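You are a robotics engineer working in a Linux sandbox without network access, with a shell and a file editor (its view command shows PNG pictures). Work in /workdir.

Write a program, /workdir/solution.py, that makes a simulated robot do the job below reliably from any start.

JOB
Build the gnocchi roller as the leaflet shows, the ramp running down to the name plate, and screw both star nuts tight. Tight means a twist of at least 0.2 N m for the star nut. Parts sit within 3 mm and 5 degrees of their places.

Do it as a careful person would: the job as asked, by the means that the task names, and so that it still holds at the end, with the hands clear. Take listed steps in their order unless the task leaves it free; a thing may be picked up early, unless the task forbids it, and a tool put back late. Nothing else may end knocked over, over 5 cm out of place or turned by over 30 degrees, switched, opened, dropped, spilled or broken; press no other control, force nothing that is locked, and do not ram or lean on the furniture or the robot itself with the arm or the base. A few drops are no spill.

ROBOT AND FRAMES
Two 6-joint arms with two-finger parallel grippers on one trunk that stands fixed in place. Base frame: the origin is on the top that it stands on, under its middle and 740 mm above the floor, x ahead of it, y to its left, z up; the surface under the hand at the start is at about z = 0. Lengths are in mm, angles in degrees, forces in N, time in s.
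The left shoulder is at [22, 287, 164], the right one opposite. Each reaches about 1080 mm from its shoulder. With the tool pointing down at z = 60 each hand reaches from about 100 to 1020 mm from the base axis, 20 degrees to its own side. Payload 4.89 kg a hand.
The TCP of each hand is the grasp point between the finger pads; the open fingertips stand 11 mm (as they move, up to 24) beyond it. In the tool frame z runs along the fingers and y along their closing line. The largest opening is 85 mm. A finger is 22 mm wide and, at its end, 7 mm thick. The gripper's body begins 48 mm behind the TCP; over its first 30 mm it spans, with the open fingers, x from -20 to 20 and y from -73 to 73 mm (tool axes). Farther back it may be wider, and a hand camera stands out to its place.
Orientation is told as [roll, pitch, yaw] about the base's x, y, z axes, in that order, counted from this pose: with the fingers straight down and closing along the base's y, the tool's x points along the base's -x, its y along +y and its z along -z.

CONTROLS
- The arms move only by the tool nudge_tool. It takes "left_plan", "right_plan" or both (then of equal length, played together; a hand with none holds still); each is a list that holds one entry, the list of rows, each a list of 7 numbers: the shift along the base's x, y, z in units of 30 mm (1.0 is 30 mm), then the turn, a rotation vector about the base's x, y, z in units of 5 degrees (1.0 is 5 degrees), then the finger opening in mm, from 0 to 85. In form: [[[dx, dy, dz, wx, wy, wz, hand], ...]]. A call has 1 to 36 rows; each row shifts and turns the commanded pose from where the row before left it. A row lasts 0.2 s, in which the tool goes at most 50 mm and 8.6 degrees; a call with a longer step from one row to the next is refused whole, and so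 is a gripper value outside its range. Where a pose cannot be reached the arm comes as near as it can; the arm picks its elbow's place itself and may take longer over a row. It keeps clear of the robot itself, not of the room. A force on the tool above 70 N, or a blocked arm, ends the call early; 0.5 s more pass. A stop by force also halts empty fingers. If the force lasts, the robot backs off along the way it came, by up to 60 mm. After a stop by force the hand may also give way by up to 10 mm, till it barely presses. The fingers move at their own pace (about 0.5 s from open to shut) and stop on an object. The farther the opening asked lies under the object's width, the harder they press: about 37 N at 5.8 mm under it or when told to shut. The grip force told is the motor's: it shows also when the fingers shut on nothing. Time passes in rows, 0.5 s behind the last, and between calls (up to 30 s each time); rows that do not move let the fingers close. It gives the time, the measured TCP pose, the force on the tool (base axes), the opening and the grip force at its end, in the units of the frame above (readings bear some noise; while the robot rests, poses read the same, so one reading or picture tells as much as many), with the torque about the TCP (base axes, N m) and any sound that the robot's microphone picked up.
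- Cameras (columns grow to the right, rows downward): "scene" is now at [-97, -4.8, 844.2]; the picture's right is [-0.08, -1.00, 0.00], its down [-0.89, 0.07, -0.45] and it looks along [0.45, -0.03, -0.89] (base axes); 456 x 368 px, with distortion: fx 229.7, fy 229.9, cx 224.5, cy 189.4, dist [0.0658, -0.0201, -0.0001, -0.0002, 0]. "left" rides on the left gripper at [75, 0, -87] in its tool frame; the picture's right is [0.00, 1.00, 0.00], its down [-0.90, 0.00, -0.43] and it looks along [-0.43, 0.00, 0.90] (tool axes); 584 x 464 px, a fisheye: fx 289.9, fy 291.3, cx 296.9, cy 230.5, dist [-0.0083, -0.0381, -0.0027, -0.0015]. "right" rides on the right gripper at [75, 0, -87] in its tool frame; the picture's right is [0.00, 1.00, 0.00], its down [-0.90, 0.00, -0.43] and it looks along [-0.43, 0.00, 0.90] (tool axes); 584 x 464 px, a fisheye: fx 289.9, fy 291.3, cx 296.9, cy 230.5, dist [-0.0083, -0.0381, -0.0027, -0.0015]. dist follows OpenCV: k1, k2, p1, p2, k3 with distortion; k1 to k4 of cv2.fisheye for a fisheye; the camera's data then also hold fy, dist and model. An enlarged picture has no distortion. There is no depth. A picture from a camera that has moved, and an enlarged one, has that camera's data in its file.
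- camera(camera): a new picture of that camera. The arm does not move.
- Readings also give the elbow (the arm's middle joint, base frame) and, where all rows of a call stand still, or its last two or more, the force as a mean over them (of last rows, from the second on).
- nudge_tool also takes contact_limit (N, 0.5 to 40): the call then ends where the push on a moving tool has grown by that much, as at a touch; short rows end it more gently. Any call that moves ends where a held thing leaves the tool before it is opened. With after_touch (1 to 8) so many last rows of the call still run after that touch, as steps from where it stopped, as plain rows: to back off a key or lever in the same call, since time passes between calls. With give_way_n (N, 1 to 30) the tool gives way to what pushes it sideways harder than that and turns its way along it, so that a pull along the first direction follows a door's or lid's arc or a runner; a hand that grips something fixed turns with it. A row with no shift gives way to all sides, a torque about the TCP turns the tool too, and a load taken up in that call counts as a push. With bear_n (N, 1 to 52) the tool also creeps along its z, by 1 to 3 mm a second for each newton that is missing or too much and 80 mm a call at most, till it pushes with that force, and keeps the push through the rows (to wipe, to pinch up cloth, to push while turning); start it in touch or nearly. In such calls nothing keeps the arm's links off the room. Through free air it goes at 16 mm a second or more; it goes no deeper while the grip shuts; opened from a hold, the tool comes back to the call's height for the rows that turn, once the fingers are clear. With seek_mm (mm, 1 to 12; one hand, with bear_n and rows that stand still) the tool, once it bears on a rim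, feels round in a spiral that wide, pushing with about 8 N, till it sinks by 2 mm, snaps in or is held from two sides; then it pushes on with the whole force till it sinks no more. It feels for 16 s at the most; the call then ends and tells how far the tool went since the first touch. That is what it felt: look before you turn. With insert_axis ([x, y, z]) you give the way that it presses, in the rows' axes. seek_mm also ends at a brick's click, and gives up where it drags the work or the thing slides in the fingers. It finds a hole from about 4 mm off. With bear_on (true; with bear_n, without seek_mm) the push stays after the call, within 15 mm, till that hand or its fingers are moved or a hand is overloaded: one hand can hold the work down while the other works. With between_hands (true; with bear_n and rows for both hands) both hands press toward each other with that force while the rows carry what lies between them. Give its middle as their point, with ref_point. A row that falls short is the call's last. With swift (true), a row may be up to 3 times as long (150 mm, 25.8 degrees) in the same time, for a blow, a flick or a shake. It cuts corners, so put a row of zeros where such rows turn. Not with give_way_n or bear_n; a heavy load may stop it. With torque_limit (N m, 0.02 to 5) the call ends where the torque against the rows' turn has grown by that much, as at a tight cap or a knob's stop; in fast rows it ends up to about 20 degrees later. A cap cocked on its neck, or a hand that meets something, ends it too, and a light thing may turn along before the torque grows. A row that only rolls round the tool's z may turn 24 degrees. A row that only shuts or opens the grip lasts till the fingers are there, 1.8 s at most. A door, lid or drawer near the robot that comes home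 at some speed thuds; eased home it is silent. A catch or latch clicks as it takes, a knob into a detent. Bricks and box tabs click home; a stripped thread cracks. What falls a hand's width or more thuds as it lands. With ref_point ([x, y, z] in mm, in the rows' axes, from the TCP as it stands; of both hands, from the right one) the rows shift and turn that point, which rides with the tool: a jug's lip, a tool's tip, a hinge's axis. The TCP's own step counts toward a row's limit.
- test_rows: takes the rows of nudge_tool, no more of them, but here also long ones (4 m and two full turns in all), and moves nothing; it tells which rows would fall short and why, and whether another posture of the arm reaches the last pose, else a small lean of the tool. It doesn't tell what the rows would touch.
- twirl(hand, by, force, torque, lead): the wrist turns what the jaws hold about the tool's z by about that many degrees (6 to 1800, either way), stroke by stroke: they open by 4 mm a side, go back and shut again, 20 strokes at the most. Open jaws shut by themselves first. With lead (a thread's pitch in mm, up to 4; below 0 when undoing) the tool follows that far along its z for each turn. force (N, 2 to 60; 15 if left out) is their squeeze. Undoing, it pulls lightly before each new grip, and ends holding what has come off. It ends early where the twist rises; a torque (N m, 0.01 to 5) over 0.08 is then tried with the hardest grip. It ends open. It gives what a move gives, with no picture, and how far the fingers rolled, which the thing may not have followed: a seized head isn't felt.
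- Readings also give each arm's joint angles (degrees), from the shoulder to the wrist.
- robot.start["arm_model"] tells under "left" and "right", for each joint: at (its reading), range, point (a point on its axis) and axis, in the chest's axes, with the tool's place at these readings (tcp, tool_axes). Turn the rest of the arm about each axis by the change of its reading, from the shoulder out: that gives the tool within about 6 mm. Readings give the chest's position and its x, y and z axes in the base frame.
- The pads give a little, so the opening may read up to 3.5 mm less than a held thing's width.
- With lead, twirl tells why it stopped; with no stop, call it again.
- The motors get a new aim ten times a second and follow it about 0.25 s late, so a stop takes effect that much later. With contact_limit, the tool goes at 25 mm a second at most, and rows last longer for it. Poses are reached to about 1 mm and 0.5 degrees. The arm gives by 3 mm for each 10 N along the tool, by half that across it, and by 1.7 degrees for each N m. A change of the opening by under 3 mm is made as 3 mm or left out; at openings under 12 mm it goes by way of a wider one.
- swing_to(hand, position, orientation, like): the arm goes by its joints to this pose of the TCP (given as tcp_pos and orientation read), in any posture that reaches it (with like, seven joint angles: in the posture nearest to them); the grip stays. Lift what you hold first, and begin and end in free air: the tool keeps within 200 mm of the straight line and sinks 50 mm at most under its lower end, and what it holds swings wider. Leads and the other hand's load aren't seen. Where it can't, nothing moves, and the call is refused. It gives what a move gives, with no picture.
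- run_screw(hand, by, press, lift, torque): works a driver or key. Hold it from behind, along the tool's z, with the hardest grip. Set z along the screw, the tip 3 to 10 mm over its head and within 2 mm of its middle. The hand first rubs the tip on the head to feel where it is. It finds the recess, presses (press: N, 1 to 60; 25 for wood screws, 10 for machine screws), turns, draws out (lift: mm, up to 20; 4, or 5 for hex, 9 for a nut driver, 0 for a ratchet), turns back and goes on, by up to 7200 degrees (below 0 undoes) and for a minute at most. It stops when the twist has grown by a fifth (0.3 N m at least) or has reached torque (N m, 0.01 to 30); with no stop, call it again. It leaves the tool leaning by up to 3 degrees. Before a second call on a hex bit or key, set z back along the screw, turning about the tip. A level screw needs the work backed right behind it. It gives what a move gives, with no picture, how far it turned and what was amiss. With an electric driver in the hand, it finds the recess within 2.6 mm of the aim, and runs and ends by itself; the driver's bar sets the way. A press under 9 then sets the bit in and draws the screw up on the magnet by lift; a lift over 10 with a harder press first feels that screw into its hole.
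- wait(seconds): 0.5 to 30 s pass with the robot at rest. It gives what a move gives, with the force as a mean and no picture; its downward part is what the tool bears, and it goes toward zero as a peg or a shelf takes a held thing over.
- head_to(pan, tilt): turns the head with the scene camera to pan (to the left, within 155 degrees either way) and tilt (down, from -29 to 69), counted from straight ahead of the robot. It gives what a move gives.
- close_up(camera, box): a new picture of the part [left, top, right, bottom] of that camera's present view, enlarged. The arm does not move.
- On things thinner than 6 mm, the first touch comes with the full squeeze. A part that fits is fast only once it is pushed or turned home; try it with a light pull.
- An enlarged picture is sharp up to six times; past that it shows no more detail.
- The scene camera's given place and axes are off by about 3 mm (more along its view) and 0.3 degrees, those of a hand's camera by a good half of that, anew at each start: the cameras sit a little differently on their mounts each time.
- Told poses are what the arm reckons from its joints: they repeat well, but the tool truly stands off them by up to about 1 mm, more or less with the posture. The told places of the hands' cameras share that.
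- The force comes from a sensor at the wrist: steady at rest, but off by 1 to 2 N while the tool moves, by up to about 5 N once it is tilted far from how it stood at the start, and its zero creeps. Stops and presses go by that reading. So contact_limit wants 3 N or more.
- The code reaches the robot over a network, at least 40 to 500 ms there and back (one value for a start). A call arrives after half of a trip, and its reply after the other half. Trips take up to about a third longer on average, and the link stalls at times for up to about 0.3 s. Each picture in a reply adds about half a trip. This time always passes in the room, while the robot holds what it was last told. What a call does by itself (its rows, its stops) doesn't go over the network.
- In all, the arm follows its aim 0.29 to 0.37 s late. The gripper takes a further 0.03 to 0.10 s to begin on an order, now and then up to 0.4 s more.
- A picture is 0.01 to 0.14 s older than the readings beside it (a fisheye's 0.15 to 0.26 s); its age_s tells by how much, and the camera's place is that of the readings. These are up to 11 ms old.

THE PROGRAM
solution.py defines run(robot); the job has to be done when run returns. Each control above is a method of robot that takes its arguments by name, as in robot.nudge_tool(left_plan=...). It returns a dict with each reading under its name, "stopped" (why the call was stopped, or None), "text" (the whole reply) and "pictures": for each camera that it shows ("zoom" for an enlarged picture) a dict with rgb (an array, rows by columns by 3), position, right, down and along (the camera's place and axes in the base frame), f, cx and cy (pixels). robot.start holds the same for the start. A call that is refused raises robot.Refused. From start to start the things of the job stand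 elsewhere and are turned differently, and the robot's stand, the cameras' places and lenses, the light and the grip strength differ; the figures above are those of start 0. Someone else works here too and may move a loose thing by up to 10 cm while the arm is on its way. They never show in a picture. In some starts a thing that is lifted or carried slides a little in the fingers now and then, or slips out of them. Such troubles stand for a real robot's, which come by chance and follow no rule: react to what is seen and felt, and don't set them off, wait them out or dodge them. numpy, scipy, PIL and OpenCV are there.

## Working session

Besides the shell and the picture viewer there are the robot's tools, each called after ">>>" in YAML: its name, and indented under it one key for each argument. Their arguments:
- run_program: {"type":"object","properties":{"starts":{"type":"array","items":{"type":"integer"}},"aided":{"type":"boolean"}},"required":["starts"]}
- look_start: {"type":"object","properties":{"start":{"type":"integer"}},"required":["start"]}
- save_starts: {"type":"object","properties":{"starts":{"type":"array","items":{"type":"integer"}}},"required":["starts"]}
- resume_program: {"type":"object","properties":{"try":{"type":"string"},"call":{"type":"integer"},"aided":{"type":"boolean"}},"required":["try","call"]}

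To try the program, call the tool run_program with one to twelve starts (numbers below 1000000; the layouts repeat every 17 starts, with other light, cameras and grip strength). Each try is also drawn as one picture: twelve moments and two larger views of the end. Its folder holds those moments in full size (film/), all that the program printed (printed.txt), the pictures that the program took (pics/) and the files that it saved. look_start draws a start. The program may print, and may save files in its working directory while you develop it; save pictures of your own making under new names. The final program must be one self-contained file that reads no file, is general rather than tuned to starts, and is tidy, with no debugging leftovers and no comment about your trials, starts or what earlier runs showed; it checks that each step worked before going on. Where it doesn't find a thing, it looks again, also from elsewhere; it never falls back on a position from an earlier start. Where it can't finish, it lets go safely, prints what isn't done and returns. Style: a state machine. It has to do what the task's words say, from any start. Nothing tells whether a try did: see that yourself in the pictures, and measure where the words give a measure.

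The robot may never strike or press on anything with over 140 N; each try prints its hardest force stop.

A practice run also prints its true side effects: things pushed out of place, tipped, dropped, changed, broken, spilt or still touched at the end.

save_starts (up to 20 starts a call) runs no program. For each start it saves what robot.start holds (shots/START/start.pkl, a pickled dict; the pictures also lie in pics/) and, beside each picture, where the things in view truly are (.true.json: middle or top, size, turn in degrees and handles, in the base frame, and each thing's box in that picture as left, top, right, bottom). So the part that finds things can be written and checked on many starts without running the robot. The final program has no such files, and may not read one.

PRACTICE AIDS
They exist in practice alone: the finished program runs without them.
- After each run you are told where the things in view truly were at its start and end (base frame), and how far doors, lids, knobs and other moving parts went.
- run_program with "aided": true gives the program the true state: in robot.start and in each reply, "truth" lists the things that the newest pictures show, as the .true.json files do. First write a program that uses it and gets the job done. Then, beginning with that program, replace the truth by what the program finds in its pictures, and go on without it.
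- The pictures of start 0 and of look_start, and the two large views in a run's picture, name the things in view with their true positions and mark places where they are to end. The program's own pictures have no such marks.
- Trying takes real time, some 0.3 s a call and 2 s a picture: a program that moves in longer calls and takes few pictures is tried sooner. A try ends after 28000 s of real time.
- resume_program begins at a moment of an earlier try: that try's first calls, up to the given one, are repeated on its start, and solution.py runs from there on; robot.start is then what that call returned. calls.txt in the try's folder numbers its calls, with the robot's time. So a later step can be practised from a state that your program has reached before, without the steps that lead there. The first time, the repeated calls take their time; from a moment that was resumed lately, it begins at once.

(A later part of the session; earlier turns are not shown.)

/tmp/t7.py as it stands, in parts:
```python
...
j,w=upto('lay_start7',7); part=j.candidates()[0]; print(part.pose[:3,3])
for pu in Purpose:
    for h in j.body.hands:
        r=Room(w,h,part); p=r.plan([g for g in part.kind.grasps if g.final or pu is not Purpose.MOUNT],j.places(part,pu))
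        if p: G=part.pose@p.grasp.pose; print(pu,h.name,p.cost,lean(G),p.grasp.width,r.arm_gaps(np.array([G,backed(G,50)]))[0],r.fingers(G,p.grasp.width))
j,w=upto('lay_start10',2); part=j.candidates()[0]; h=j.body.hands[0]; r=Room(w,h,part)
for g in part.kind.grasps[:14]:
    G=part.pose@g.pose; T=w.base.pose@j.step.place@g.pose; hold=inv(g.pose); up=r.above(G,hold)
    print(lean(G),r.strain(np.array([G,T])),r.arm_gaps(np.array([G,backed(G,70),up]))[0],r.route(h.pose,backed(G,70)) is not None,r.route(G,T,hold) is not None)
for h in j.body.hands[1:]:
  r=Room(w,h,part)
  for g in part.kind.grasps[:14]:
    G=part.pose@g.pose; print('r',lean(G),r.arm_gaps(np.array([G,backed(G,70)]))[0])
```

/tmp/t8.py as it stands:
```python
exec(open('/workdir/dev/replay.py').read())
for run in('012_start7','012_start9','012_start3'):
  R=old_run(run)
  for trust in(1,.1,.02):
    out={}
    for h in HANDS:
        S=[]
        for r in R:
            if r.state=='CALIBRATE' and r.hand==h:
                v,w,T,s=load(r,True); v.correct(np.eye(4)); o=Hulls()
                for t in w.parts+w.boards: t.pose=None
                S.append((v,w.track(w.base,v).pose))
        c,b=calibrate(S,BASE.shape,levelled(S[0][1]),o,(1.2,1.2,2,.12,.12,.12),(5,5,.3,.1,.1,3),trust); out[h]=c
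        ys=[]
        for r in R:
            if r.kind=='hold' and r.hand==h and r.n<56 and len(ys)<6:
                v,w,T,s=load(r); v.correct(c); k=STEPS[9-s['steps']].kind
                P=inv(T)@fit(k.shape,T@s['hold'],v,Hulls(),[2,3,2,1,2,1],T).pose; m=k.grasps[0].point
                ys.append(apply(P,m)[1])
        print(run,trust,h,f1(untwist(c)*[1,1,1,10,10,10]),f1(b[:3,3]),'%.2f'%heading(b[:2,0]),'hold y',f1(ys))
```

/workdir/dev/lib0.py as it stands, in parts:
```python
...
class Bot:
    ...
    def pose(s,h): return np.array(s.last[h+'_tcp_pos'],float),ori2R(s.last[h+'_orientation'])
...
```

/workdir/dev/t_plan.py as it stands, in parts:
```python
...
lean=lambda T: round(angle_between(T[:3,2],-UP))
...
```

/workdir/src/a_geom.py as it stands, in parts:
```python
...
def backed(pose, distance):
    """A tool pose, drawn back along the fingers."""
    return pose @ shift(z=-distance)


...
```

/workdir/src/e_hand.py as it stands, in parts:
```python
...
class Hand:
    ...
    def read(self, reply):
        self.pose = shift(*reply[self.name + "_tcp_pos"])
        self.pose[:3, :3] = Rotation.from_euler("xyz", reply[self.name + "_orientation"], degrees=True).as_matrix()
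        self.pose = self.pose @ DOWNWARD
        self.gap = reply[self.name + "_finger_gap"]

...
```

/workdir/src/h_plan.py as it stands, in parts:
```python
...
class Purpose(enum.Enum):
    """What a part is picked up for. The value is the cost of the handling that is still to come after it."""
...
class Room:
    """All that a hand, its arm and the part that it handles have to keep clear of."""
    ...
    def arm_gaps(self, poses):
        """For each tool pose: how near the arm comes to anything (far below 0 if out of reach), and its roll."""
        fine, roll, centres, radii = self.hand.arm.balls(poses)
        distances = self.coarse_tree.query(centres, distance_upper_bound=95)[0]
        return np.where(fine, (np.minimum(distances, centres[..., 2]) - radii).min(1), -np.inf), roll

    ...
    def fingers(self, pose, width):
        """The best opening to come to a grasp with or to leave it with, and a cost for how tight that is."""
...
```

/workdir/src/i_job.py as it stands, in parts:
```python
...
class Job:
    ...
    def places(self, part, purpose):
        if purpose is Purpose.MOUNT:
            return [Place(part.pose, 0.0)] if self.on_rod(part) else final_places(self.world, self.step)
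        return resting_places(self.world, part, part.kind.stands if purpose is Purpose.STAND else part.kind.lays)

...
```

```bash
cd /workdir; export OMP_NUM_THREADS=1 OPENBLAS_NUM_THREADS=1; python3 - <<'E'
s=open('/tmp/t7.py').read(); s=s[:s.index("for pu in Purpose")]
s+='''
for h in j.body.hands:
    r=Room(w,h,part); gs=part.kind.grasps; G=part.pose@np.array([g.pose for g in gs]); ok=[i for i in range(len(gs)) if lean(G[i])<64]
    gaps=np.minimum(r.arm_gaps(G[ok])[0],r.arm_gaps(backed(G[ok],50))[0]); n=0
    for k in np.argsort(-gaps):
        i=ok[k]; f=r.fingers(G[i],gs[i].width)
        if np.isfinite(f.cost):
            print(h.name,gs[i].width,lean(G[i]),G[i][:3,2],'%.1f'%gaps[k],f); n+=1
            if n>5: break
print([(p.pose[:3,3]) for p in j.places(part,Purpose.SHIFT)][::24], w.leaflet.pose[:3,3])
'''
open('/tmp/t8.py','w').write(s)
E
python3 /tmp/t8.py; grep -n "plan " runs/012_start7/log.txt
```

```text
[ 511.92 -137.08   28.85]
left 15 20 [ 0.33  0.07 -0.94] 103.8 Fingers(cost=np.float64(0.6619780421163171), opening=33)
left 15 20 [ 0.33  0.07 -0.94] 103.8 Fingers(cost=np.float64(0.6619780421163192), opening=33)
left 15 17 [ 0.29 -0.03 -0.96] 103.8 Fingers(cost=0.0, opening=33)
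left 15 17 [ 0.29 -0.03 -0.96] 103.8 Fingers(cost=0.0, opening=33)
left 15 16 [ 0.25 -0.12 -0.96] 103.8 Fingers(cost=0.0, opening=33)
left 15 16 [ 0.25 -0.12 -0.96] 103.8 Fingers(cost=0.0, opening=33)
right 15 20 [ 0.33  0.07 -0.94] 103.8 Fingers(cost=np.float64(0.6619780421163192), opening=33)
right 15 33 [ 0.54 -0.04 -0.84] 103.8 Fingers(cost=np.float64(1.332424997548172), opening=23)
right 15 33 [ 0.54 -0.04 -0.84] 103.8 Fingers(cost=np.float64(1.33242499754817), opening=23)
right 15 23 [ 0.36  0.16 -0.92] 103.8 Fingers(cost=np.float64(1.3543664850170671), opening=23)
right 15 20 [ 0.33  0.07 -0.94] 103.8 Fingers(cost=np.float64(0.6619780421163171), opening=33)
right 15 32 [ 0.51 -0.13 -0.85] 103.8 Fingers(cost=np.float64(0.6252862736097633), opening=33)
[array([ 450.  , -169.39,   23.3 ]), array([ 530.  , -149.39,   23.3 ]), array([366.  , 274.61,  23.3 ]), array([ 490.  , -229.39,   23.3 ])] [182.5  -20.96   0.5 ]
22:  plan MOUNT right c3.4 w 54 open 62 72 lean 0>0 from [386.6 -178.9 19.1] tilt0 yaw-90 to [451.6 31.1 20.0] tilt0 yaw91
47:  plan MOUNT right c1.5 w 16 open 34 34 lean 0>0 from [379.3 -254.4 16.3] tilt0 yaw90 to [415.1 -16.9 23.5] tilt0 yaw91
67:  plan MOUNT right c1.5 w 16 open 34 34 lean 0>0 from [379.2 -324.4 15.9] tilt0 yaw90 to [414.9 81.2 20.4] tilt0 yaw91
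87:  plan MOUNT left c0.4 w 35.4 open 53 53 lean 0>0 from [424.1 227.7 35.8] tilt0 yaw-0 to [397.9 31.5 85.5] tilt0 yaw-89
108:  plan MOUNT left c6.3 w 35.4 open 53 53 lean 7>50 from [485.3 303.9 34.7] tilt77 yaw-180 to [434.9 32.6 85.3] tilt20 yaw91
126:  plan MOUNT right c2.6 w 36.8 open 55 55 lean 1>0 from [565.3 -313.8 17.4] tilt1 yaw3 to [416.5 32.2 105.3] tilt0 yaw91
142:  plan MOUNT right c0.1 w 36.8 open 55 55 lean 0>0 from [415.4 31.6 147.9] tilt0 yaw91 to [415.9 31.1 105.0] tilt0 yaw91
157:  plan MOUNT left c0.4 w 26.2 open 44 44 lean 0>0 from [549.9 373.3 18.5] tilt0 yaw31 to [417.1 -18.8 109.9] tilt0 yaw-59
185:  plan MOUNT left c0.1 w 26.2 open 44 44 lean 0>0 from [417.6 -19.3 112.4] tilt0 yaw-52 to [417.6 -19.3 112.4] tilt0 yaw-52
195:  plan MOUNT left c0.1 w 26.2 open 44 44 lean 0>0 from [417.5 -19.1 112.4] tilt0 yaw-53 to [417.5 -19.1 112.4] tilt0 yaw-53
205:  plan MOUNT left c0.1 w 26.2 open 44 44 lean 0>0 from [417.3 -19.1 112.4] tilt0 yaw-52 to [417.3 -19.1 112.4] tilt0 yaw-52
215:  plan MOUNT left c0.1 w 26.2 open 44 44 lean 0>0 from [417.3 -19.1 112.2] tilt0 yaw-52 to [417.3 -19.1 112.2] tilt0 yaw-52
225:  plan MOUNT left c0.1 w 26.2 open 44 44 lean 0>0 from [417.3 -19.3 112.3] tilt0 yaw-52 to [417.3 -19.3 112.3] tilt0 yaw-52
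235:  plan MOUNT left c0.1 w 26.2 open 44 44 lean 0>0 from [417.6 -19.3 112.3] tilt0 yaw-53 to [417.6 -19.3 112.3] tilt0 yaw-53
245:  plan MOUNT left c0.1 w 26.2 open 44 44 lean 0>0 from [417.4 -19.2 112.4] tilt0 yaw-52 to [417.4 -19.2 112.4] tilt0 yaw-52
255:  plan MOUNT left c0.1 w 26.2 open 44 44 lean 0>0 from [417.4 -19.3 112.4] tilt0 yaw-53 to [417.4 -19.3 112.4] tilt0 yaw-53
265:  plan MOUNT left c0.1 w 26.2 open 44 44 lean 0>0 from [417.4 -19.4 112.4] tilt0 yaw-53 to [417.4 -19.4 112.4] tilt0 yaw-53
275:  plan MOUNT left c0.1 w 26.2 open 44 44 lean 0>0 from [417.3 -19.1 112.4] tilt0 yaw-53 to [417.3 -19.1 112.4] tilt0 yaw-53
285:  plan MOUNT left c0.1 w 26.2 open 44 44 lean 0>0 from [417.4 -19.1 112.5] tilt0 yaw-53 to [417.4 -19.1 112.5] tilt0 yaw-53
295:  plan MOUNT left c0.1 w 26.2 open 44 44 lean 0>0 from [417.6 -19.2 112.4] tilt0 yaw-53 to [417.6 -19.2 112.4] tilt0 yaw-53
305:  plan MOUNT left c0.1 w 26.2 open 44 44 lean 0>0 from [417.5 -19.2 112.3] tilt0 yaw-52 to [417.5 -19.2 112.3] tilt0 yaw-52
315:  plan MOUNT left c0.1 w 26.2 open 44 44 lean 0>0 from [417.5 -19.4 112.4] tilt0 yaw-52 to [417.5 -19.4 112.4] tilt0 yaw-52
325:  plan MOUNT left c0.1 w 26.2 open 44 44 lean 0>0 from [417.5 -19.1 112.3] tilt0 yaw-53 to [417.5 -19.1 112.3] tilt0 yaw-53
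335:  plan MOUNT left c0.1 w 26.2 open 44 44 lean 0>0 from [417.2 -19.2 112.2] tilt0 yaw-52 to [417.2 -19.2 112.2] tilt0 yaw-52
345:  plan MOUNT left c0.1 w 26.2 open 44 44 lean 0>0 from [417.5 -19.3 112.3] tilt0 yaw-52 to [417.5 -19.3 112.3] tilt0 yaw-52
355:  plan MOUNT left c0.1 w 26.2 open 44 44 lean 0>0 from [417.5 -19.3 112.3] tilt0 yaw-53 to [417.5 -19.3 112.3] tilt0 yaw-53
365:  plan MOUNT left c0.1 w 26.2 open 44 44 lean 0>0 from [417.4 -19.4 112.4] tilt0 yaw-53 to [417.4 -19.4 112.4] tilt0 yaw-53
375:  plan MOUNT left c0.1 w 26.2 open 44 44 lean 0>0 from [417.4 -19.3 112.4] tilt0 yaw-53 to [417.4 -19.3 112.4] tilt0 yaw-53
384:  plan STAND right c11.6 w 26.2 open 44 44 lean 50>45 from [505.8 -137.0 36.8] tilt95 yaw64 to [527.9 -171.8 16.0] tilt0 yaw60
400:  plan MOUNT right c0.5 w 26.2 open 44 44 lean 0>0 from [526.2 -171.4 16.3] tilt0 yaw61 to [415.1 80.8 110.4] tilt0 yaw121
427:  plan MOUNT left c5.6 w 24 open 42 36 lean 37>45 from [537.4 171.2 14.2] tilt79 yaw-16 to [415.6 32.1 110.4] tilt0 yaw-89
```

```bash
cd /workdir && wc -l src/*.py && cat dev/mk.sh && cat src/h_plan.py
```

```text
   304 src/a_geom.py
   124 src/b_shapes.py
   128 src/c_arm.py
   308 src/d_view.py
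   137 src/e_hand.py
   161 src/f_kinds.py
   272 src/g_world.py
   222 src/h_plan.py
   543 src/i_job.py
  2199 total
#!/bin/bash
# mk.sh [extra files...] : solution.py = src/* + extras
cd /workdir && cat src/*.py "$@" > solution.py && python3 -m py_compile solution.py && wc -l solution.py


# ---------------------------------------------------------------- planning

STEEPEST = 64.0
HOVER, BACK_OFF = 70.0, 50.0
HEADROOM, ELBOW_ROOM = 27.0, 5.0

Place = collections.namedtuple("Place", "pose cost")
Plan = collections.namedtuple("Plan", "cost hand part grasp place opening release")
Fingers = collections.namedtuple("Fingers", "cost opening")


class Purpose(enum.Enum):
    """What a part is picked up for. The value is the cost of the handling that is still to come after it."""
    MOUNT = 0     # to set it in its place
    STAND = 14    # to stand it on a board so that it can be set in from there
    SHIFT = 21    # to lay it where there is more room


def thinned(points, cell):
    return points[np.unique(points // cell, axis=0, return_index=True)[1]]


def ball_gaps(points, centres, radii):
    return (np.linalg.norm(points[..., None, :] - centres, axis=-1) - radii).min(-1)


def turns_between(a, b):
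    return np.degrees(np.arccos(np.clip(((a[..., :3, :3] * b[..., :3, :3]).sum((-1, -2)) - 1) / 2, -1, 1)))


class Room:
    """All that a hand, its arm and the part that it handles have to keep clear of."""

    def __init__(self, world, hand, part=None):
        self.hand, self.part = hand, part
        self.hulls, self.top = world.hulls(part), world.top(part)
        self.points = np.concatenate([apply(thing.pose, thing.shape.points) for thing in world.standing(part)])
        other = next(other for other in hand.body.hands if other is not hand)
        _, _, centres, radii = other.arm.balls(other.pose[None])
        gripper = apply(other.pose, [[0, 0, -20], [0, 0, -70], [0, 0, -120], [50, 0, -100]])
        columns = [each.arm.root * [1, 1, share] for each in (hand, other) for share in (0.2, 0.6, 1)]
        centres, radii = np.r_[columns, centres[0], gripper], np.r_[[60] * 6, radii, [60] * 4]
        self.robot_balls = centres, radii
        other_arm = (centres[3:, None] + radii[3:, None, None] * BALL).reshape(-1, 3)
        rim = [] if world.leaflet.pose is None else [apply(world.leaflet.pose, LEAFLET.shape.edge_points)]
        self.tree = cKDTree(self.points)
        self.coarse_tree = cKDTree(np.concatenate([thinned(self.points, 12), other_arm, *rim]))
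        self.finger_cache = {}

    def arm_gaps(self, poses):
        """For each tool pose: how near the arm comes to anything (far below 0 if out of reach), and its roll."""
        fine, roll, centres, radii = self.hand.arm.balls(poses)
        distances = self.coarse_tree.query(centres, distance_upper_bound=95)[0]
        return np.where(fine, (np.minimum(distances, centres[..., 2]) - radii).min(1), -np.inf), roll

    def strain(self, poses):
        """How awkward it is for the arm to come to each tool pose and to leave it; infinite where it will not do."""
        lean = np.degrees(np.arccos(np.clip(-poses[..., 2, 2], -1, 1)))
        costs, upright = np.full(lean.shape, np.inf), lean < STEEPEST
        if upright.any():
            gaps, roll = self.arm_gaps(poses[upright])
            gaps = np.minimum(gaps, self.arm_gaps(backed(poses[upright], BACK_OFF))[0])
            costs[upright] = np.where(gaps > ELBOW_ROOM, (lean[upright] / 32) ** 2 + (roll / 150) ** 2
                                      + (np.maximum(0, 32 - gaps) / 10) ** 2, np.inf)
        for pose in self.hand.shunned:
            near = np.linalg.norm(poses[..., :2, 3] - pose[:2, 3], axis=-1) < 130
            costs += 3 * near * np.exp(-(turns_between(poses, pose) / 25) ** 2)
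        return costs

    def gap(self, shape, poses, reach=10.0):
        """How near a shape comes to the table and the things at any of these poses."""
        points = np.concatenate([apply(pose, shape.points) for pose in poses])
        gap = min(points[:, 2].min(), self.hulls.distance(points, reach).min())
        if gap > 0:
            near = self.tree.query_ball_point(apply(poses[0], shape.middle), shape.radius + reach)
            if near:
                gap = min(gap, shape.hulls.distance(apply(inv(poses[0]), self.points[near]), reach).min())
        return gap

    def fingers(self, pose, width):
        """The best opening to come to a grasp with or to leave it with, and a cost for how tight that is."""
        key = (width, *(pose[:3] * [10, 10, 10, 1]).round(1).ravel())
        if key not in self.finger_cache:
            shut = self.gap(gripper_shape(round(width)), [lifted(pose, height) for height in (0, 15, 40, 80)])
            room, opening = shut, None
            for spare in (2.5, 4, 6, 9) * bool(shut > 0.5):
                wider = min(round(width + 2 * spare), WIDEST)
                gap = self.gap(gripper_shape(wider), [backed(pose, back) for back in (0, 12, 35, HOVER)])
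                gap = min(gap, 0.35 * (wider - width))
                if opening is not None and gap <= room:
                    break
                room, opening = gap, wider
            room = min(room, shut)
            self.finger_cache[key] = Fingers(0.6 * max(0, 5 - room) if room > 0.5 else np.inf, opening)
        return self.finger_cache[key]

    def outline(self, hold):
        """Points of the gripper and of its load, in the tool frame."""
        points = gripper_shape(60).points[::4]
        return points if hold is None else np.r_[points, apply(hold, self.part.shape.points[::4])]

    def above(self, pose, hold=None, headroom=HEADROOM):
        """The tool pose, raised till the hand and its load are higher than the things."""
        return lifted(pose, max(0.0, self.top + headroom - apply(pose, self.outline(hold))[:, 2].min()))

    def swept(self, stops, hold):
        """The tool poses on a way from stop to stop, and the points of the gripper and its load at each."""
        poses, outline = self.hand.sweep(stops, 25, 10), self.outline(hold)
        return poses, np.array([apply(pose, outline) for pose in poses])

    def arm_clear(self, stops, hold, margin):
        """Whether on this way the arm keeps its distance from everything, and the hand from the robot."""
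        poses, points = self.swept(stops, hold)
        gaps, roll = self.arm_gaps(poses)
        if gaps.min() < margin or np.abs(np.diff(roll, prepend=roll[0])).max() > 90:
            return False
        _, _, centres, radii = self.hand.arm.balls(poses)
        few, upper_arm = points[:, ::12], slice(0, len(radii) // 2)
        return min(ball_gaps(few, *self.robot_balls).min(),
                   ball_gaps(few, centres[:, None, upper_arm], radii[upper_arm]).min()) > 8

    def route(self, start, end, hold=None):
        """Stops on a way from one tool pose to another: up, across and down. None if there is no way."""
        first, last = self.arm_gaps(np.array([start, end]))[0]
        for margin, headroom in itertools.product((25.0, 10.0), (HEADROOM, 60, 110, 170, 250)):
            up, across = self.above(start, hold, headroom), self.above(end, hold, headroom)
            arm_margin = min(margin, max(first, -8) - 2, max(last, ELBOW_ROOM) - 2)
            if (self.arm_clear([start, up, across, end], hold, arm_margin)
                    and self.hulls.distance(self.swept([up, across], hold)[1].reshape(-1, 3), margin).min() >= margin
                    and self.gap(gripper_shape(40), straight(end, across, 25, 10)) > 0
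                    and self.gap(gripper_shape(40), straight(up, start, 25, 10)[:-1]) > -4):
                return [up, across, end]
        return None

    def way_back(self, end):
        """A way to a pose, if need be by going back along the hand's trail till a way opens."""
        trail = [self.hand.pose, *self.hand.trail[::-1]]
        for i in range(0, len(trail), 4):
            stops = self.route(trail[i], end)
            if stops:
                return trail[1:i + 1] + stops
        return trail[1:] + [end]

    def viewpoints(self, point, distance):
        """Tool poses from which the hand's camera sees a point past the fingers, the easiest first."""
        aim = inv(shift(*CAMERA_PLACE + distance * np.array([-0.2, 0, 1])))
        poses = np.array([shift(*point) @ rot_z(yaw) @ DOWNWARD @ aim for yaw in range(0, 360, 30)])
        costs = self.strain(poses) + turns_between(poses, self.hand.pose) / 180
        return [poses[i] for i in np.argsort(costs) if np.isfinite(costs[i])]

    def way_to(self, pose):
        """A way for the empty hand that the robot agrees with, or None."""
        stops = self.route(self.hand.pose, pose)
        return stops if stops and self.hand.reaches(stops) else None

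    def plan(self, options, places, holding=False):
        """The cheapest way to take the part with one of these grasps to one of these places, or None."""
        holds = np.array([grasp.pose for grasp in options])
        picks = self.part.pose @ holds
        costs = np.array([grasp.cost for grasp in options]) + (
            0 if holding else self.strain(picks) + turns_between(picks, self.hand.pose) / 300)
        usable = np.flatnonzero(np.isfinite(costs))
        goals = np.array([place.pose for place in places])[:, None] @ holds[usable]
        totals = (costs[usable] + self.strain(goals) + turns_between(goals, picks[usable]) / 300
                  + np.array([place.cost for place in places])[:, None])
        queue = [(totals[j, i], 0, j, i) for j, i in np.argwhere(np.isfinite(totals))]
        heapq.heapify(queue)
        ways_in, misses = {}, 0
        while queue and misses < 12:
            cost, stage, j, i = heapq.heappop(queue)
            grasp, pick, goal = options[usable[i]], picks[usable[i]], goals[j, i]
            if stage < 2:
                cost += 0 if holding and stage == 0 else self.fingers((pick, goal)[stage], grasp.width).cost
                if np.isfinite(cost) and ways_in.get(i, True) is not None:
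                    heapq.heappush(queue, (cost, stage + 1, j, i))
                continue
            if i not in ways_in:
                stops = [] if holding else self.route(self.hand.pose, backed(pick, HOVER))
                ways_in[i] = stops if holding or stops and self.hand.reaches(stops + [pick]) else None
            if ways_in[i] is not None:
                stops = self.route(pick, goal, inv(grasp.pose))
                if stops and self.hand.reaches(ways_in[i] + [pick] + stops):
                    return Plan(cost, self.hand, self.part, grasp, places[j].pose,
                                self.fingers(pick, grasp.width).opening, self.fingers(goal, grasp.width).opening)
                misses += 1
        return None


def final_places(world, step):
    """The poses in which a step's part is right."""
    return [Place(world.base.pose @ step.place @ rot_x(spin) @ like, abs(spin) / 40)
            for spin in step.spins for like in step.kind.likenesses]


def resting_places(world, part, rests):
    """Free places on the boards where a part can be put down in one of these ways."""
    hulls, kind = world.hulls(part, *world.boards), part.kind
    spots = []
    for board in world.boards:
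        if board.pose is not None:
            seats = np.array([seat[:2, 3] for _, seat in board.kind.seats])
            edge = min(kind.shape.radius, 45)
            spots += [apply(board.pose, spot + BOARD_TOP * UP) for spot in lattice(110 - edge, 135 - edge, 20)
                      if np.linalg.norm(seats - spot[:2], axis=1).min() > 60]
    spots = np.array(spots).reshape(-1, 3)
    room = np.min([hulls.distance(spots + height * UP, 150.0) for height in (5, 25, 60)], axis=0) if len(spots) else 0
    costs = (np.linalg.norm(spots - TABLE_MIDDLE, axis=1) / 200 + np.maximum(0, 300 - spots[:, 0]) / 50
             + np.maximum(0, kind.shape.radius + 50 - room) / 15)
    chosen = []
    for i in np.argsort(costs):
        if len(chosen) < 4 and all(np.linalg.norm(spots[i] - spots[j]) > 70 for j in chosen):
            chosen.append(i)
    places = []
    for i, rest, yaw in itertools.product(chosen, rests, range(0, 360, 30)):
        pose = rot_z(yaw) @ rest
        pose = shift(*spots[i] - apply(pose, kind.shape.middle) * [1, 1, 0]) @ pose
        pose = lifted(pose, BOARD_TOP - apply(pose, kind.shape.points)[:, 2].min())
        if hulls.distance(apply(pose, kind.shape.points[::5])).min() > 8:
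            places.append(Place(pose, costs[i]))
    return places
```

```bash
cd /workdir && cat src/g_world.py
```

```text
# ---------------------------------------------------------------- what stands where

FOUND, SURE, PLAIN = 0.5, 0.66, 0.8
FINE = (2, 1.2, 0.8, 0.6)
UNSEEN = Sighting(None, 0.0, 0.0, 0.0)


class Thing:
    """Its pose is None while it is not known to lie anywhere. Clarity is how well the head last saw it,
    handled how often it has been picked up."""

    def __init__(self, kind, pose=None):
        self.kind, self.shape, self.pose, self.clarity = kind, kind.shape, pose, 0.0
        self.handled = 0

    @property
    def hulls(self):
        return self.shape.hulls.moved(self.pose)

    @property
    def corners(self):
        return apply(self.pose, self.shape.corners)

    @property
    def middle(self):
        return apply(self.pose, self.shape.middle)

    def put(self, pose):
        self.pose = pose if self.pose is None else self.kind.nearest(pose, self.pose)


def merit(sighting):
    return sighting.merit


class Relief:
    """The heights of the broad tops that a thing can lie on."""

    cell = 2.0

    def __init__(self, hulls, floor=0.0):
        self.size = int(2 * TABLE_REACH / self.cell)
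        self.heights = np.full((self.size, self.size), floor, np.float32)
        for corners in sorted((solid.corners for solid in hulls.solids), key=lambda c: c[:, 2].max()):
            if corners[:, 2].max() < 180:
                cv2.fillConvexPoly(self.heights, cv2.convexHull(self.cells(corners)), float(corners[:, 2].max()))
        self.heights = cv2.erode(self.heights, np.ones((5, 5)))

    def cells(self, points):
        cells = (points[..., :2] - TABLE_MIDDLE[:2] + TABLE_REACH) / self.cell + 0.5
        return cells.astype(np.int32).clip(0, self.size - 1)

    def under(self, points):
        cells = self.cells(points)
        return self.heights[cells[..., 1], cells[..., 0]]


class World:
    """The base carries the parts that are mounted; the list of parts holds the loose ones."""

    def __init__(self):
        self.base, self.leaflet = Thing(BASE), Thing(LEAFLET)
        self.boards = [Thing(FRAME_BOARD), Thing(ROLLER_BOARD)]
        self.parts = [Thing(step.kind) for step in STEPS]
        self.mast = Thing(MAST, np.eye(4))

    def standing(self, *without):
        things = [self.base, self.leaflet, *self.boards, *self.parts, self.mast]
        return [thing for thing in things if thing.pose is not None and thing not in without]

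    def loose(self, *without):
        return [part for part in self.standing(*without) if part in self.parts]

    def hulls(self, *without):
        return sum((thing.hulls for thing in self.standing(*without)), Hulls())

    def top(self, *without):
        """The height of the tallest thing but the leaflet."""
        things = self.standing(self.leaflet, self.mast, *without)
        return max([ROD_TOP] + [apply(thing.pose, thing.shape.points)[:, 2].max() for thing in things])

    def in_the_way(self, step):
        """The loose parts of other kinds that lie under a step's part when that is in its place."""
        points = np.concatenate([apply(self.base.pose @ step.place @ rot_x(spin), step.kind.shape.points[::3])
                                 for spin in step.spins])
        cover = cKDTree(points[:, :2])
        return [part for part in self.loose() if part.kind is not step.kind
                and cover.query(apply(part.pose, part.shape.points)[:, :2])[0].min() < 8]

    def mount(self, part):
        self.parts.remove(part)
        self.base.shape = self.base.shape.carrying(part.shape, inv(self.base.pose) @ part.pose)

    def relief(self, thing):
        """What the thing may lie on; till the boards are found, a part is taken to lie on one."""
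        if thing not in self.parts:
            return Relief(Hulls())
        return Relief(self.hulls(thing, *self.loose()), BOARD_TOP * any(board.pose is None for board in self.boards))

    def likely_spots(self, thing, view, middle=TABLE_MIDDLE, reach=TABLE_REACH, count=4):
        """Places where the picture shows the thing's colour and no known thing accounts for it."""
        shape, colour = thing.shape, thing.kind.colour
        coloured = shape.skin_points[shape.skin_colours == colour]
        extent = np.sqrt(np.sort(coloured.var(0))[1:].mean())
        step = float(np.clip(extent / 5, 2.5, 8))
        points = middle * [1, 1, 0] + lattice(reach, reach, step)
        points[:, 2] = self.relief(thing).under(points) + np.abs(coloured[:, 2]).mean()
        view = view.without([part.corners for part in self.loose(thing)])
        paint = view.pick(view.paints[colour], view.project(points)) * view.shows(points)
        for other in self.standing(thing):
            showing = np.flatnonzero(paint > 0.1)
            behind = unit(points[showing] - view.eye) * 250 * (other.kind.colour in (colour, "paper"))
            paint[showing] *= ~other.hulls.hides(points[showing] + behind, view.eye, 3.0)
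        side = int(np.sqrt(len(points)))
        paint = cv2.GaussianBlur(paint.reshape(side, side), (0, 0), 0.8 * extent / step,
                                 borderType=cv2.BORDER_CONSTANT)
        spots = []
        while len(spots) < count and paint.max() > 0.1:
            row, column = np.unravel_index(paint.argmax(), paint.shape)
            spots.append(points[row * side + column])
            cv2.circle(paint, (int(column), int(row)), int(1.5 * extent / step + 2), 0, -1)
        return spots

    def search(self, thing, view, spots, rests):
        """The best sighting of a thing near any of these spots, lying in any of these ways."""
        kind, shape = thing.kind, thing.shape
        others, relief = self.hulls(thing), self.relief(thing)
        view = view.without([part.corners for part in self.loose(thing)])
        step = float(np.clip(shape.radius / 18, 2.5, 8))
        feet = np.r_[some(shape.corners, 40), some(shape.skin_points, 60)]
        candidates = []
        for spot, rest in itertools.product(spots, rests):
            upright = rest[2, 2] > 0.999
            period = 360 / sum(like[2, 2] > 0.999 for like in kind.likenesses) if upright else 360
            shifts = spot + lattice(kind.spread, kind.spread, step)
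            for yaw in np.arange(0, max(period, 60), np.clip(110 * step / shape.radius, 4, 15)):
                pose = rot_z(yaw) @ rest @ shift(*-kind.key)
                low = apply(pose, feet)
                shifts[:, 2] = (relief.under(low + shifts[:, None]) - low[:, 2]).max(1) - kind.sink * upright
                merits = rate_shifts(shape, pose, shifts, view, others, step)
                candidates.append((merits.max(), shift(*shifts[merits.argmax()]) @ pose, upright))
        tried, best = [], UNSEEN
        for _, pose, upright in sorted(candidates, key=lambda candidate: -candidate[0])[:120]:
            if len(tried) < 10 and all(kind.apart(pose, other) > 2.5 * step for other in tried):
                tried.append(pose)
                tilt = 0.5 if upright else 6.0
                sighting = fit(shape, pose, view, others, [6, 6, 4 if thing.handled else 1.5, tilt, tilt, 8],
                               reaches=(1.5 * step, step, 2, 1.2, 0.8))
                sunk = np.mean(others.distance(apply(sighting.pose, shape.skin_points)) < -4)
                if sighting.merit > best.merit and (sunk < 0.06 or thing not in self.parts):
                    best = sighting
        return best

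    def track(self, thing, view):
        """A sighting of a thing at its last place. Edges that run side by side are easily taken for each
        other, so a fit that leaves doubt is begun again from the likeliest shifts."""
        shape, others, pose, slack = thing.shape, self.hulls(thing), levelled(thing.pose), [4, 4, 0.5, 0.2, 0.2, 2]
        if thing in self.parts:
            tilt = 1.5 if thing.pose[2, 2] > 0.999 else 6.0
            pose, slack = thing.pose, [5, 5, 1.5, tilt, tilt, 5]
        best, shifts = fit(shape, pose, view, others, slack), lattice(12, 12, 1.5)
        for yaw in (0, 1.2, -1.2):
            if best.merit < PLAIN and best.seen > 0.05:
                turned = shift(*thing.middle) @ rot_z(yaw) @ shift(*-thing.middle) @ pose
                merits = rate_shifts(shape, turned, shifts, view, others, 1.5)
                for _ in range(2):
                    start = shifts[merits.argmax()]
                    merits[np.linalg.norm(shifts - start, axis=1) < 3.1] = 0
                    best = max(best, fit(shape, shift(*start) @ turned, view, others, slack, reaches=FINE), key=merit)
        return best

    def locate(self, thing, view):
        """A sighting of a thing at or near its last place, however it lies."""
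        seen, spots = self.track(thing, view), [apply(thing.pose, thing.kind.key)]
        if seen.merit < (0.75 if thing in self.parts else FOUND):
            spots += self.likely_spots(thing, view, spots[0], 45.0, 1) if thing in self.parts else []
            found = self.search(thing, view, spots, thing.kind.rests_to(3))
            seen = found if found.merit > seen.merit + 0.03 else seen
        return self.or_fallen(seen, thing, view, spots) if seen.merit < 0.75 else seen

    def or_fallen(self, seen, thing, view, spots):
        """This sighting, or a clearly better one of a part that has been handled and now lies askew."""
        found = self.search(thing, view, spots, thing.kind.tumbles) if thing.handled else UNSEEN
        return found if found.merit > max(0.6, seen.merit + 0.04) else seen

    def pick_out(self, thing, view, poses, slack):
        """The best sighting of a thing that should be close to one of these poses."""
        others = self.hulls(thing)
        poses = sorted(poses, key=lambda pose: -judge(thing.shape, pose, view, others).merit)
        return max((fit(thing.shape, pose, view, others, slack) for pose in poses[:3]), key=merit)

    def find(self, thing, view, ranks=2):
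        """Searches at the thing's last place and round it, then on the boards, then all over the table."""
        areas = [(board.pose[:3, 3], 200.0, 3) for board in self.boards if board.pose is not None]
        areas = areas * (thing in self.parts) + [(TABLE_MIDDLE, TABLE_REACH, 4)]
        best, rests = UNSEEN, thing.kind.rests_to(ranks)
        if thing.pose is not None:
            best = self.search(thing, view, [apply(thing.pose, thing.kind.key)], rests)
            areas.insert(0, (thing.pose[:3, 3], 140.0 + thing.kind.spread, 2))
        for area in areas:
            if best.merit < SURE:
                best = max(best, self.search(thing, view, self.likely_spots(thing, view, *area), rests), key=merit)
        if best.merit < SURE and thing.handled:
            return self.or_fallen(best, thing, view, self.likely_spots(thing, view, count=2))
        return self.along_card(best.pose, view) if thing is self.leaflet and best.pose is not None else best

    def along_card(self, pose, view):
        """The leaflet's ruled lines pass for its ends: of all shifts along it, the one that explains most wins."""
        others = self.hulls(self.leaflet)
        fits = [fit(LEAFLET.shape, levelled(pose @ shift(x)), view, others, [6, 6, 1, 0.3, 0.3, 3], reaches=(9, 5, 2))
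                for x in leans(240)]
        best = max(fits, key=lambda sighting: sighting.match ** 2 * sighting.seen)
        return fit(LEAFLET.shape, levelled(best.pose), view, others, [4, 4, 0.5, 0.2, 0.2, 2])

    def find_board(self, board, view):
        """A board is looked for under the first part that it holds."""
        kind, seat = board.kind.seats[0]
        anchor = max([self.search(part, view, self.likely_spots(part, view, count=5), [turn(rotvec(seat))])
                      for part in self.parts if part.kind is kind] + [UNSEEN], key=merit)
        if anchor.merit > FOUND:
            board.pose = levelled(anchor.pose @ inv(seat))
            seen = self.locate(board, view)
            if seen.merit < 0.35:
                seen = self.search(board, view, anchor.pose[:3, 3] + lattice(90, 90, 90), board.kind.rests[0])
            if seen.merit > 0.35:
                board.put(seen.pose)

    def find_landmarks(self, view):
        for thing in (self.leaflet, self.base):
            if thing.pose is None:
                self.note(thing, self.find(thing, view))

    def take_stock(self, view, ranks=2):
        """Finds what the view shows of all that has no known place: first on the boards' holders, then anywhere."""
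        self.find_landmarks(view)
        for board in self.boards:
            if board.pose is None:
                self.find_board(board, view)
            for (kind, seat), part in itertools.product(board.kind.seats, self.parts):
                if part.kind is kind and part.pose is None and board.pose is not None:
                    self.note(part, self.search(part, view, [apply(board.pose @ seat, kind.key)], kind.rests[0]))
        for part in sorted(self.parts, key=lambda part: -part.shape.radius):
            if part.pose is None:
                self.note(part, self.find(part, view, ranks))

    def note(self, thing, seen):
        if seen.merit > FOUND:
            thing.put(seen.pose)
            thing.clarity = seen.merit

    def review(self, view):
        """Checks all things against the head's view, and searches for those that have moved."""
        doubtful = []
        for thing in self.standing(self.mast):
            seen = self.track(thing, view)
            if seen.merit < max(0.35, 0.8 * thing.clarity):
                doubtful.append((thing, seen))
            elif np.linalg.norm((apply(seen.pose, thing.shape.corners) - thing.corners)[:, :2], axis=1).max() > 8:
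                self.note(thing, seen)
            else:
                thing.clarity = seen.merit
        for thing, seen in doubtful:
            found = self.find(thing, view, ranks=3)
            if found.merit > max(FOUND, seen.merit + 0.1):
                self.note(thing, found)
            elif seen.merit > 0.4 or seen.seen < 0.25:
                thing.clarity = seen.merit
            elif thing not in (self.leaflet, *self.boards):
                thing.pose = None
        self.take_stock(view, ranks=3 if doubtful else 2)
```

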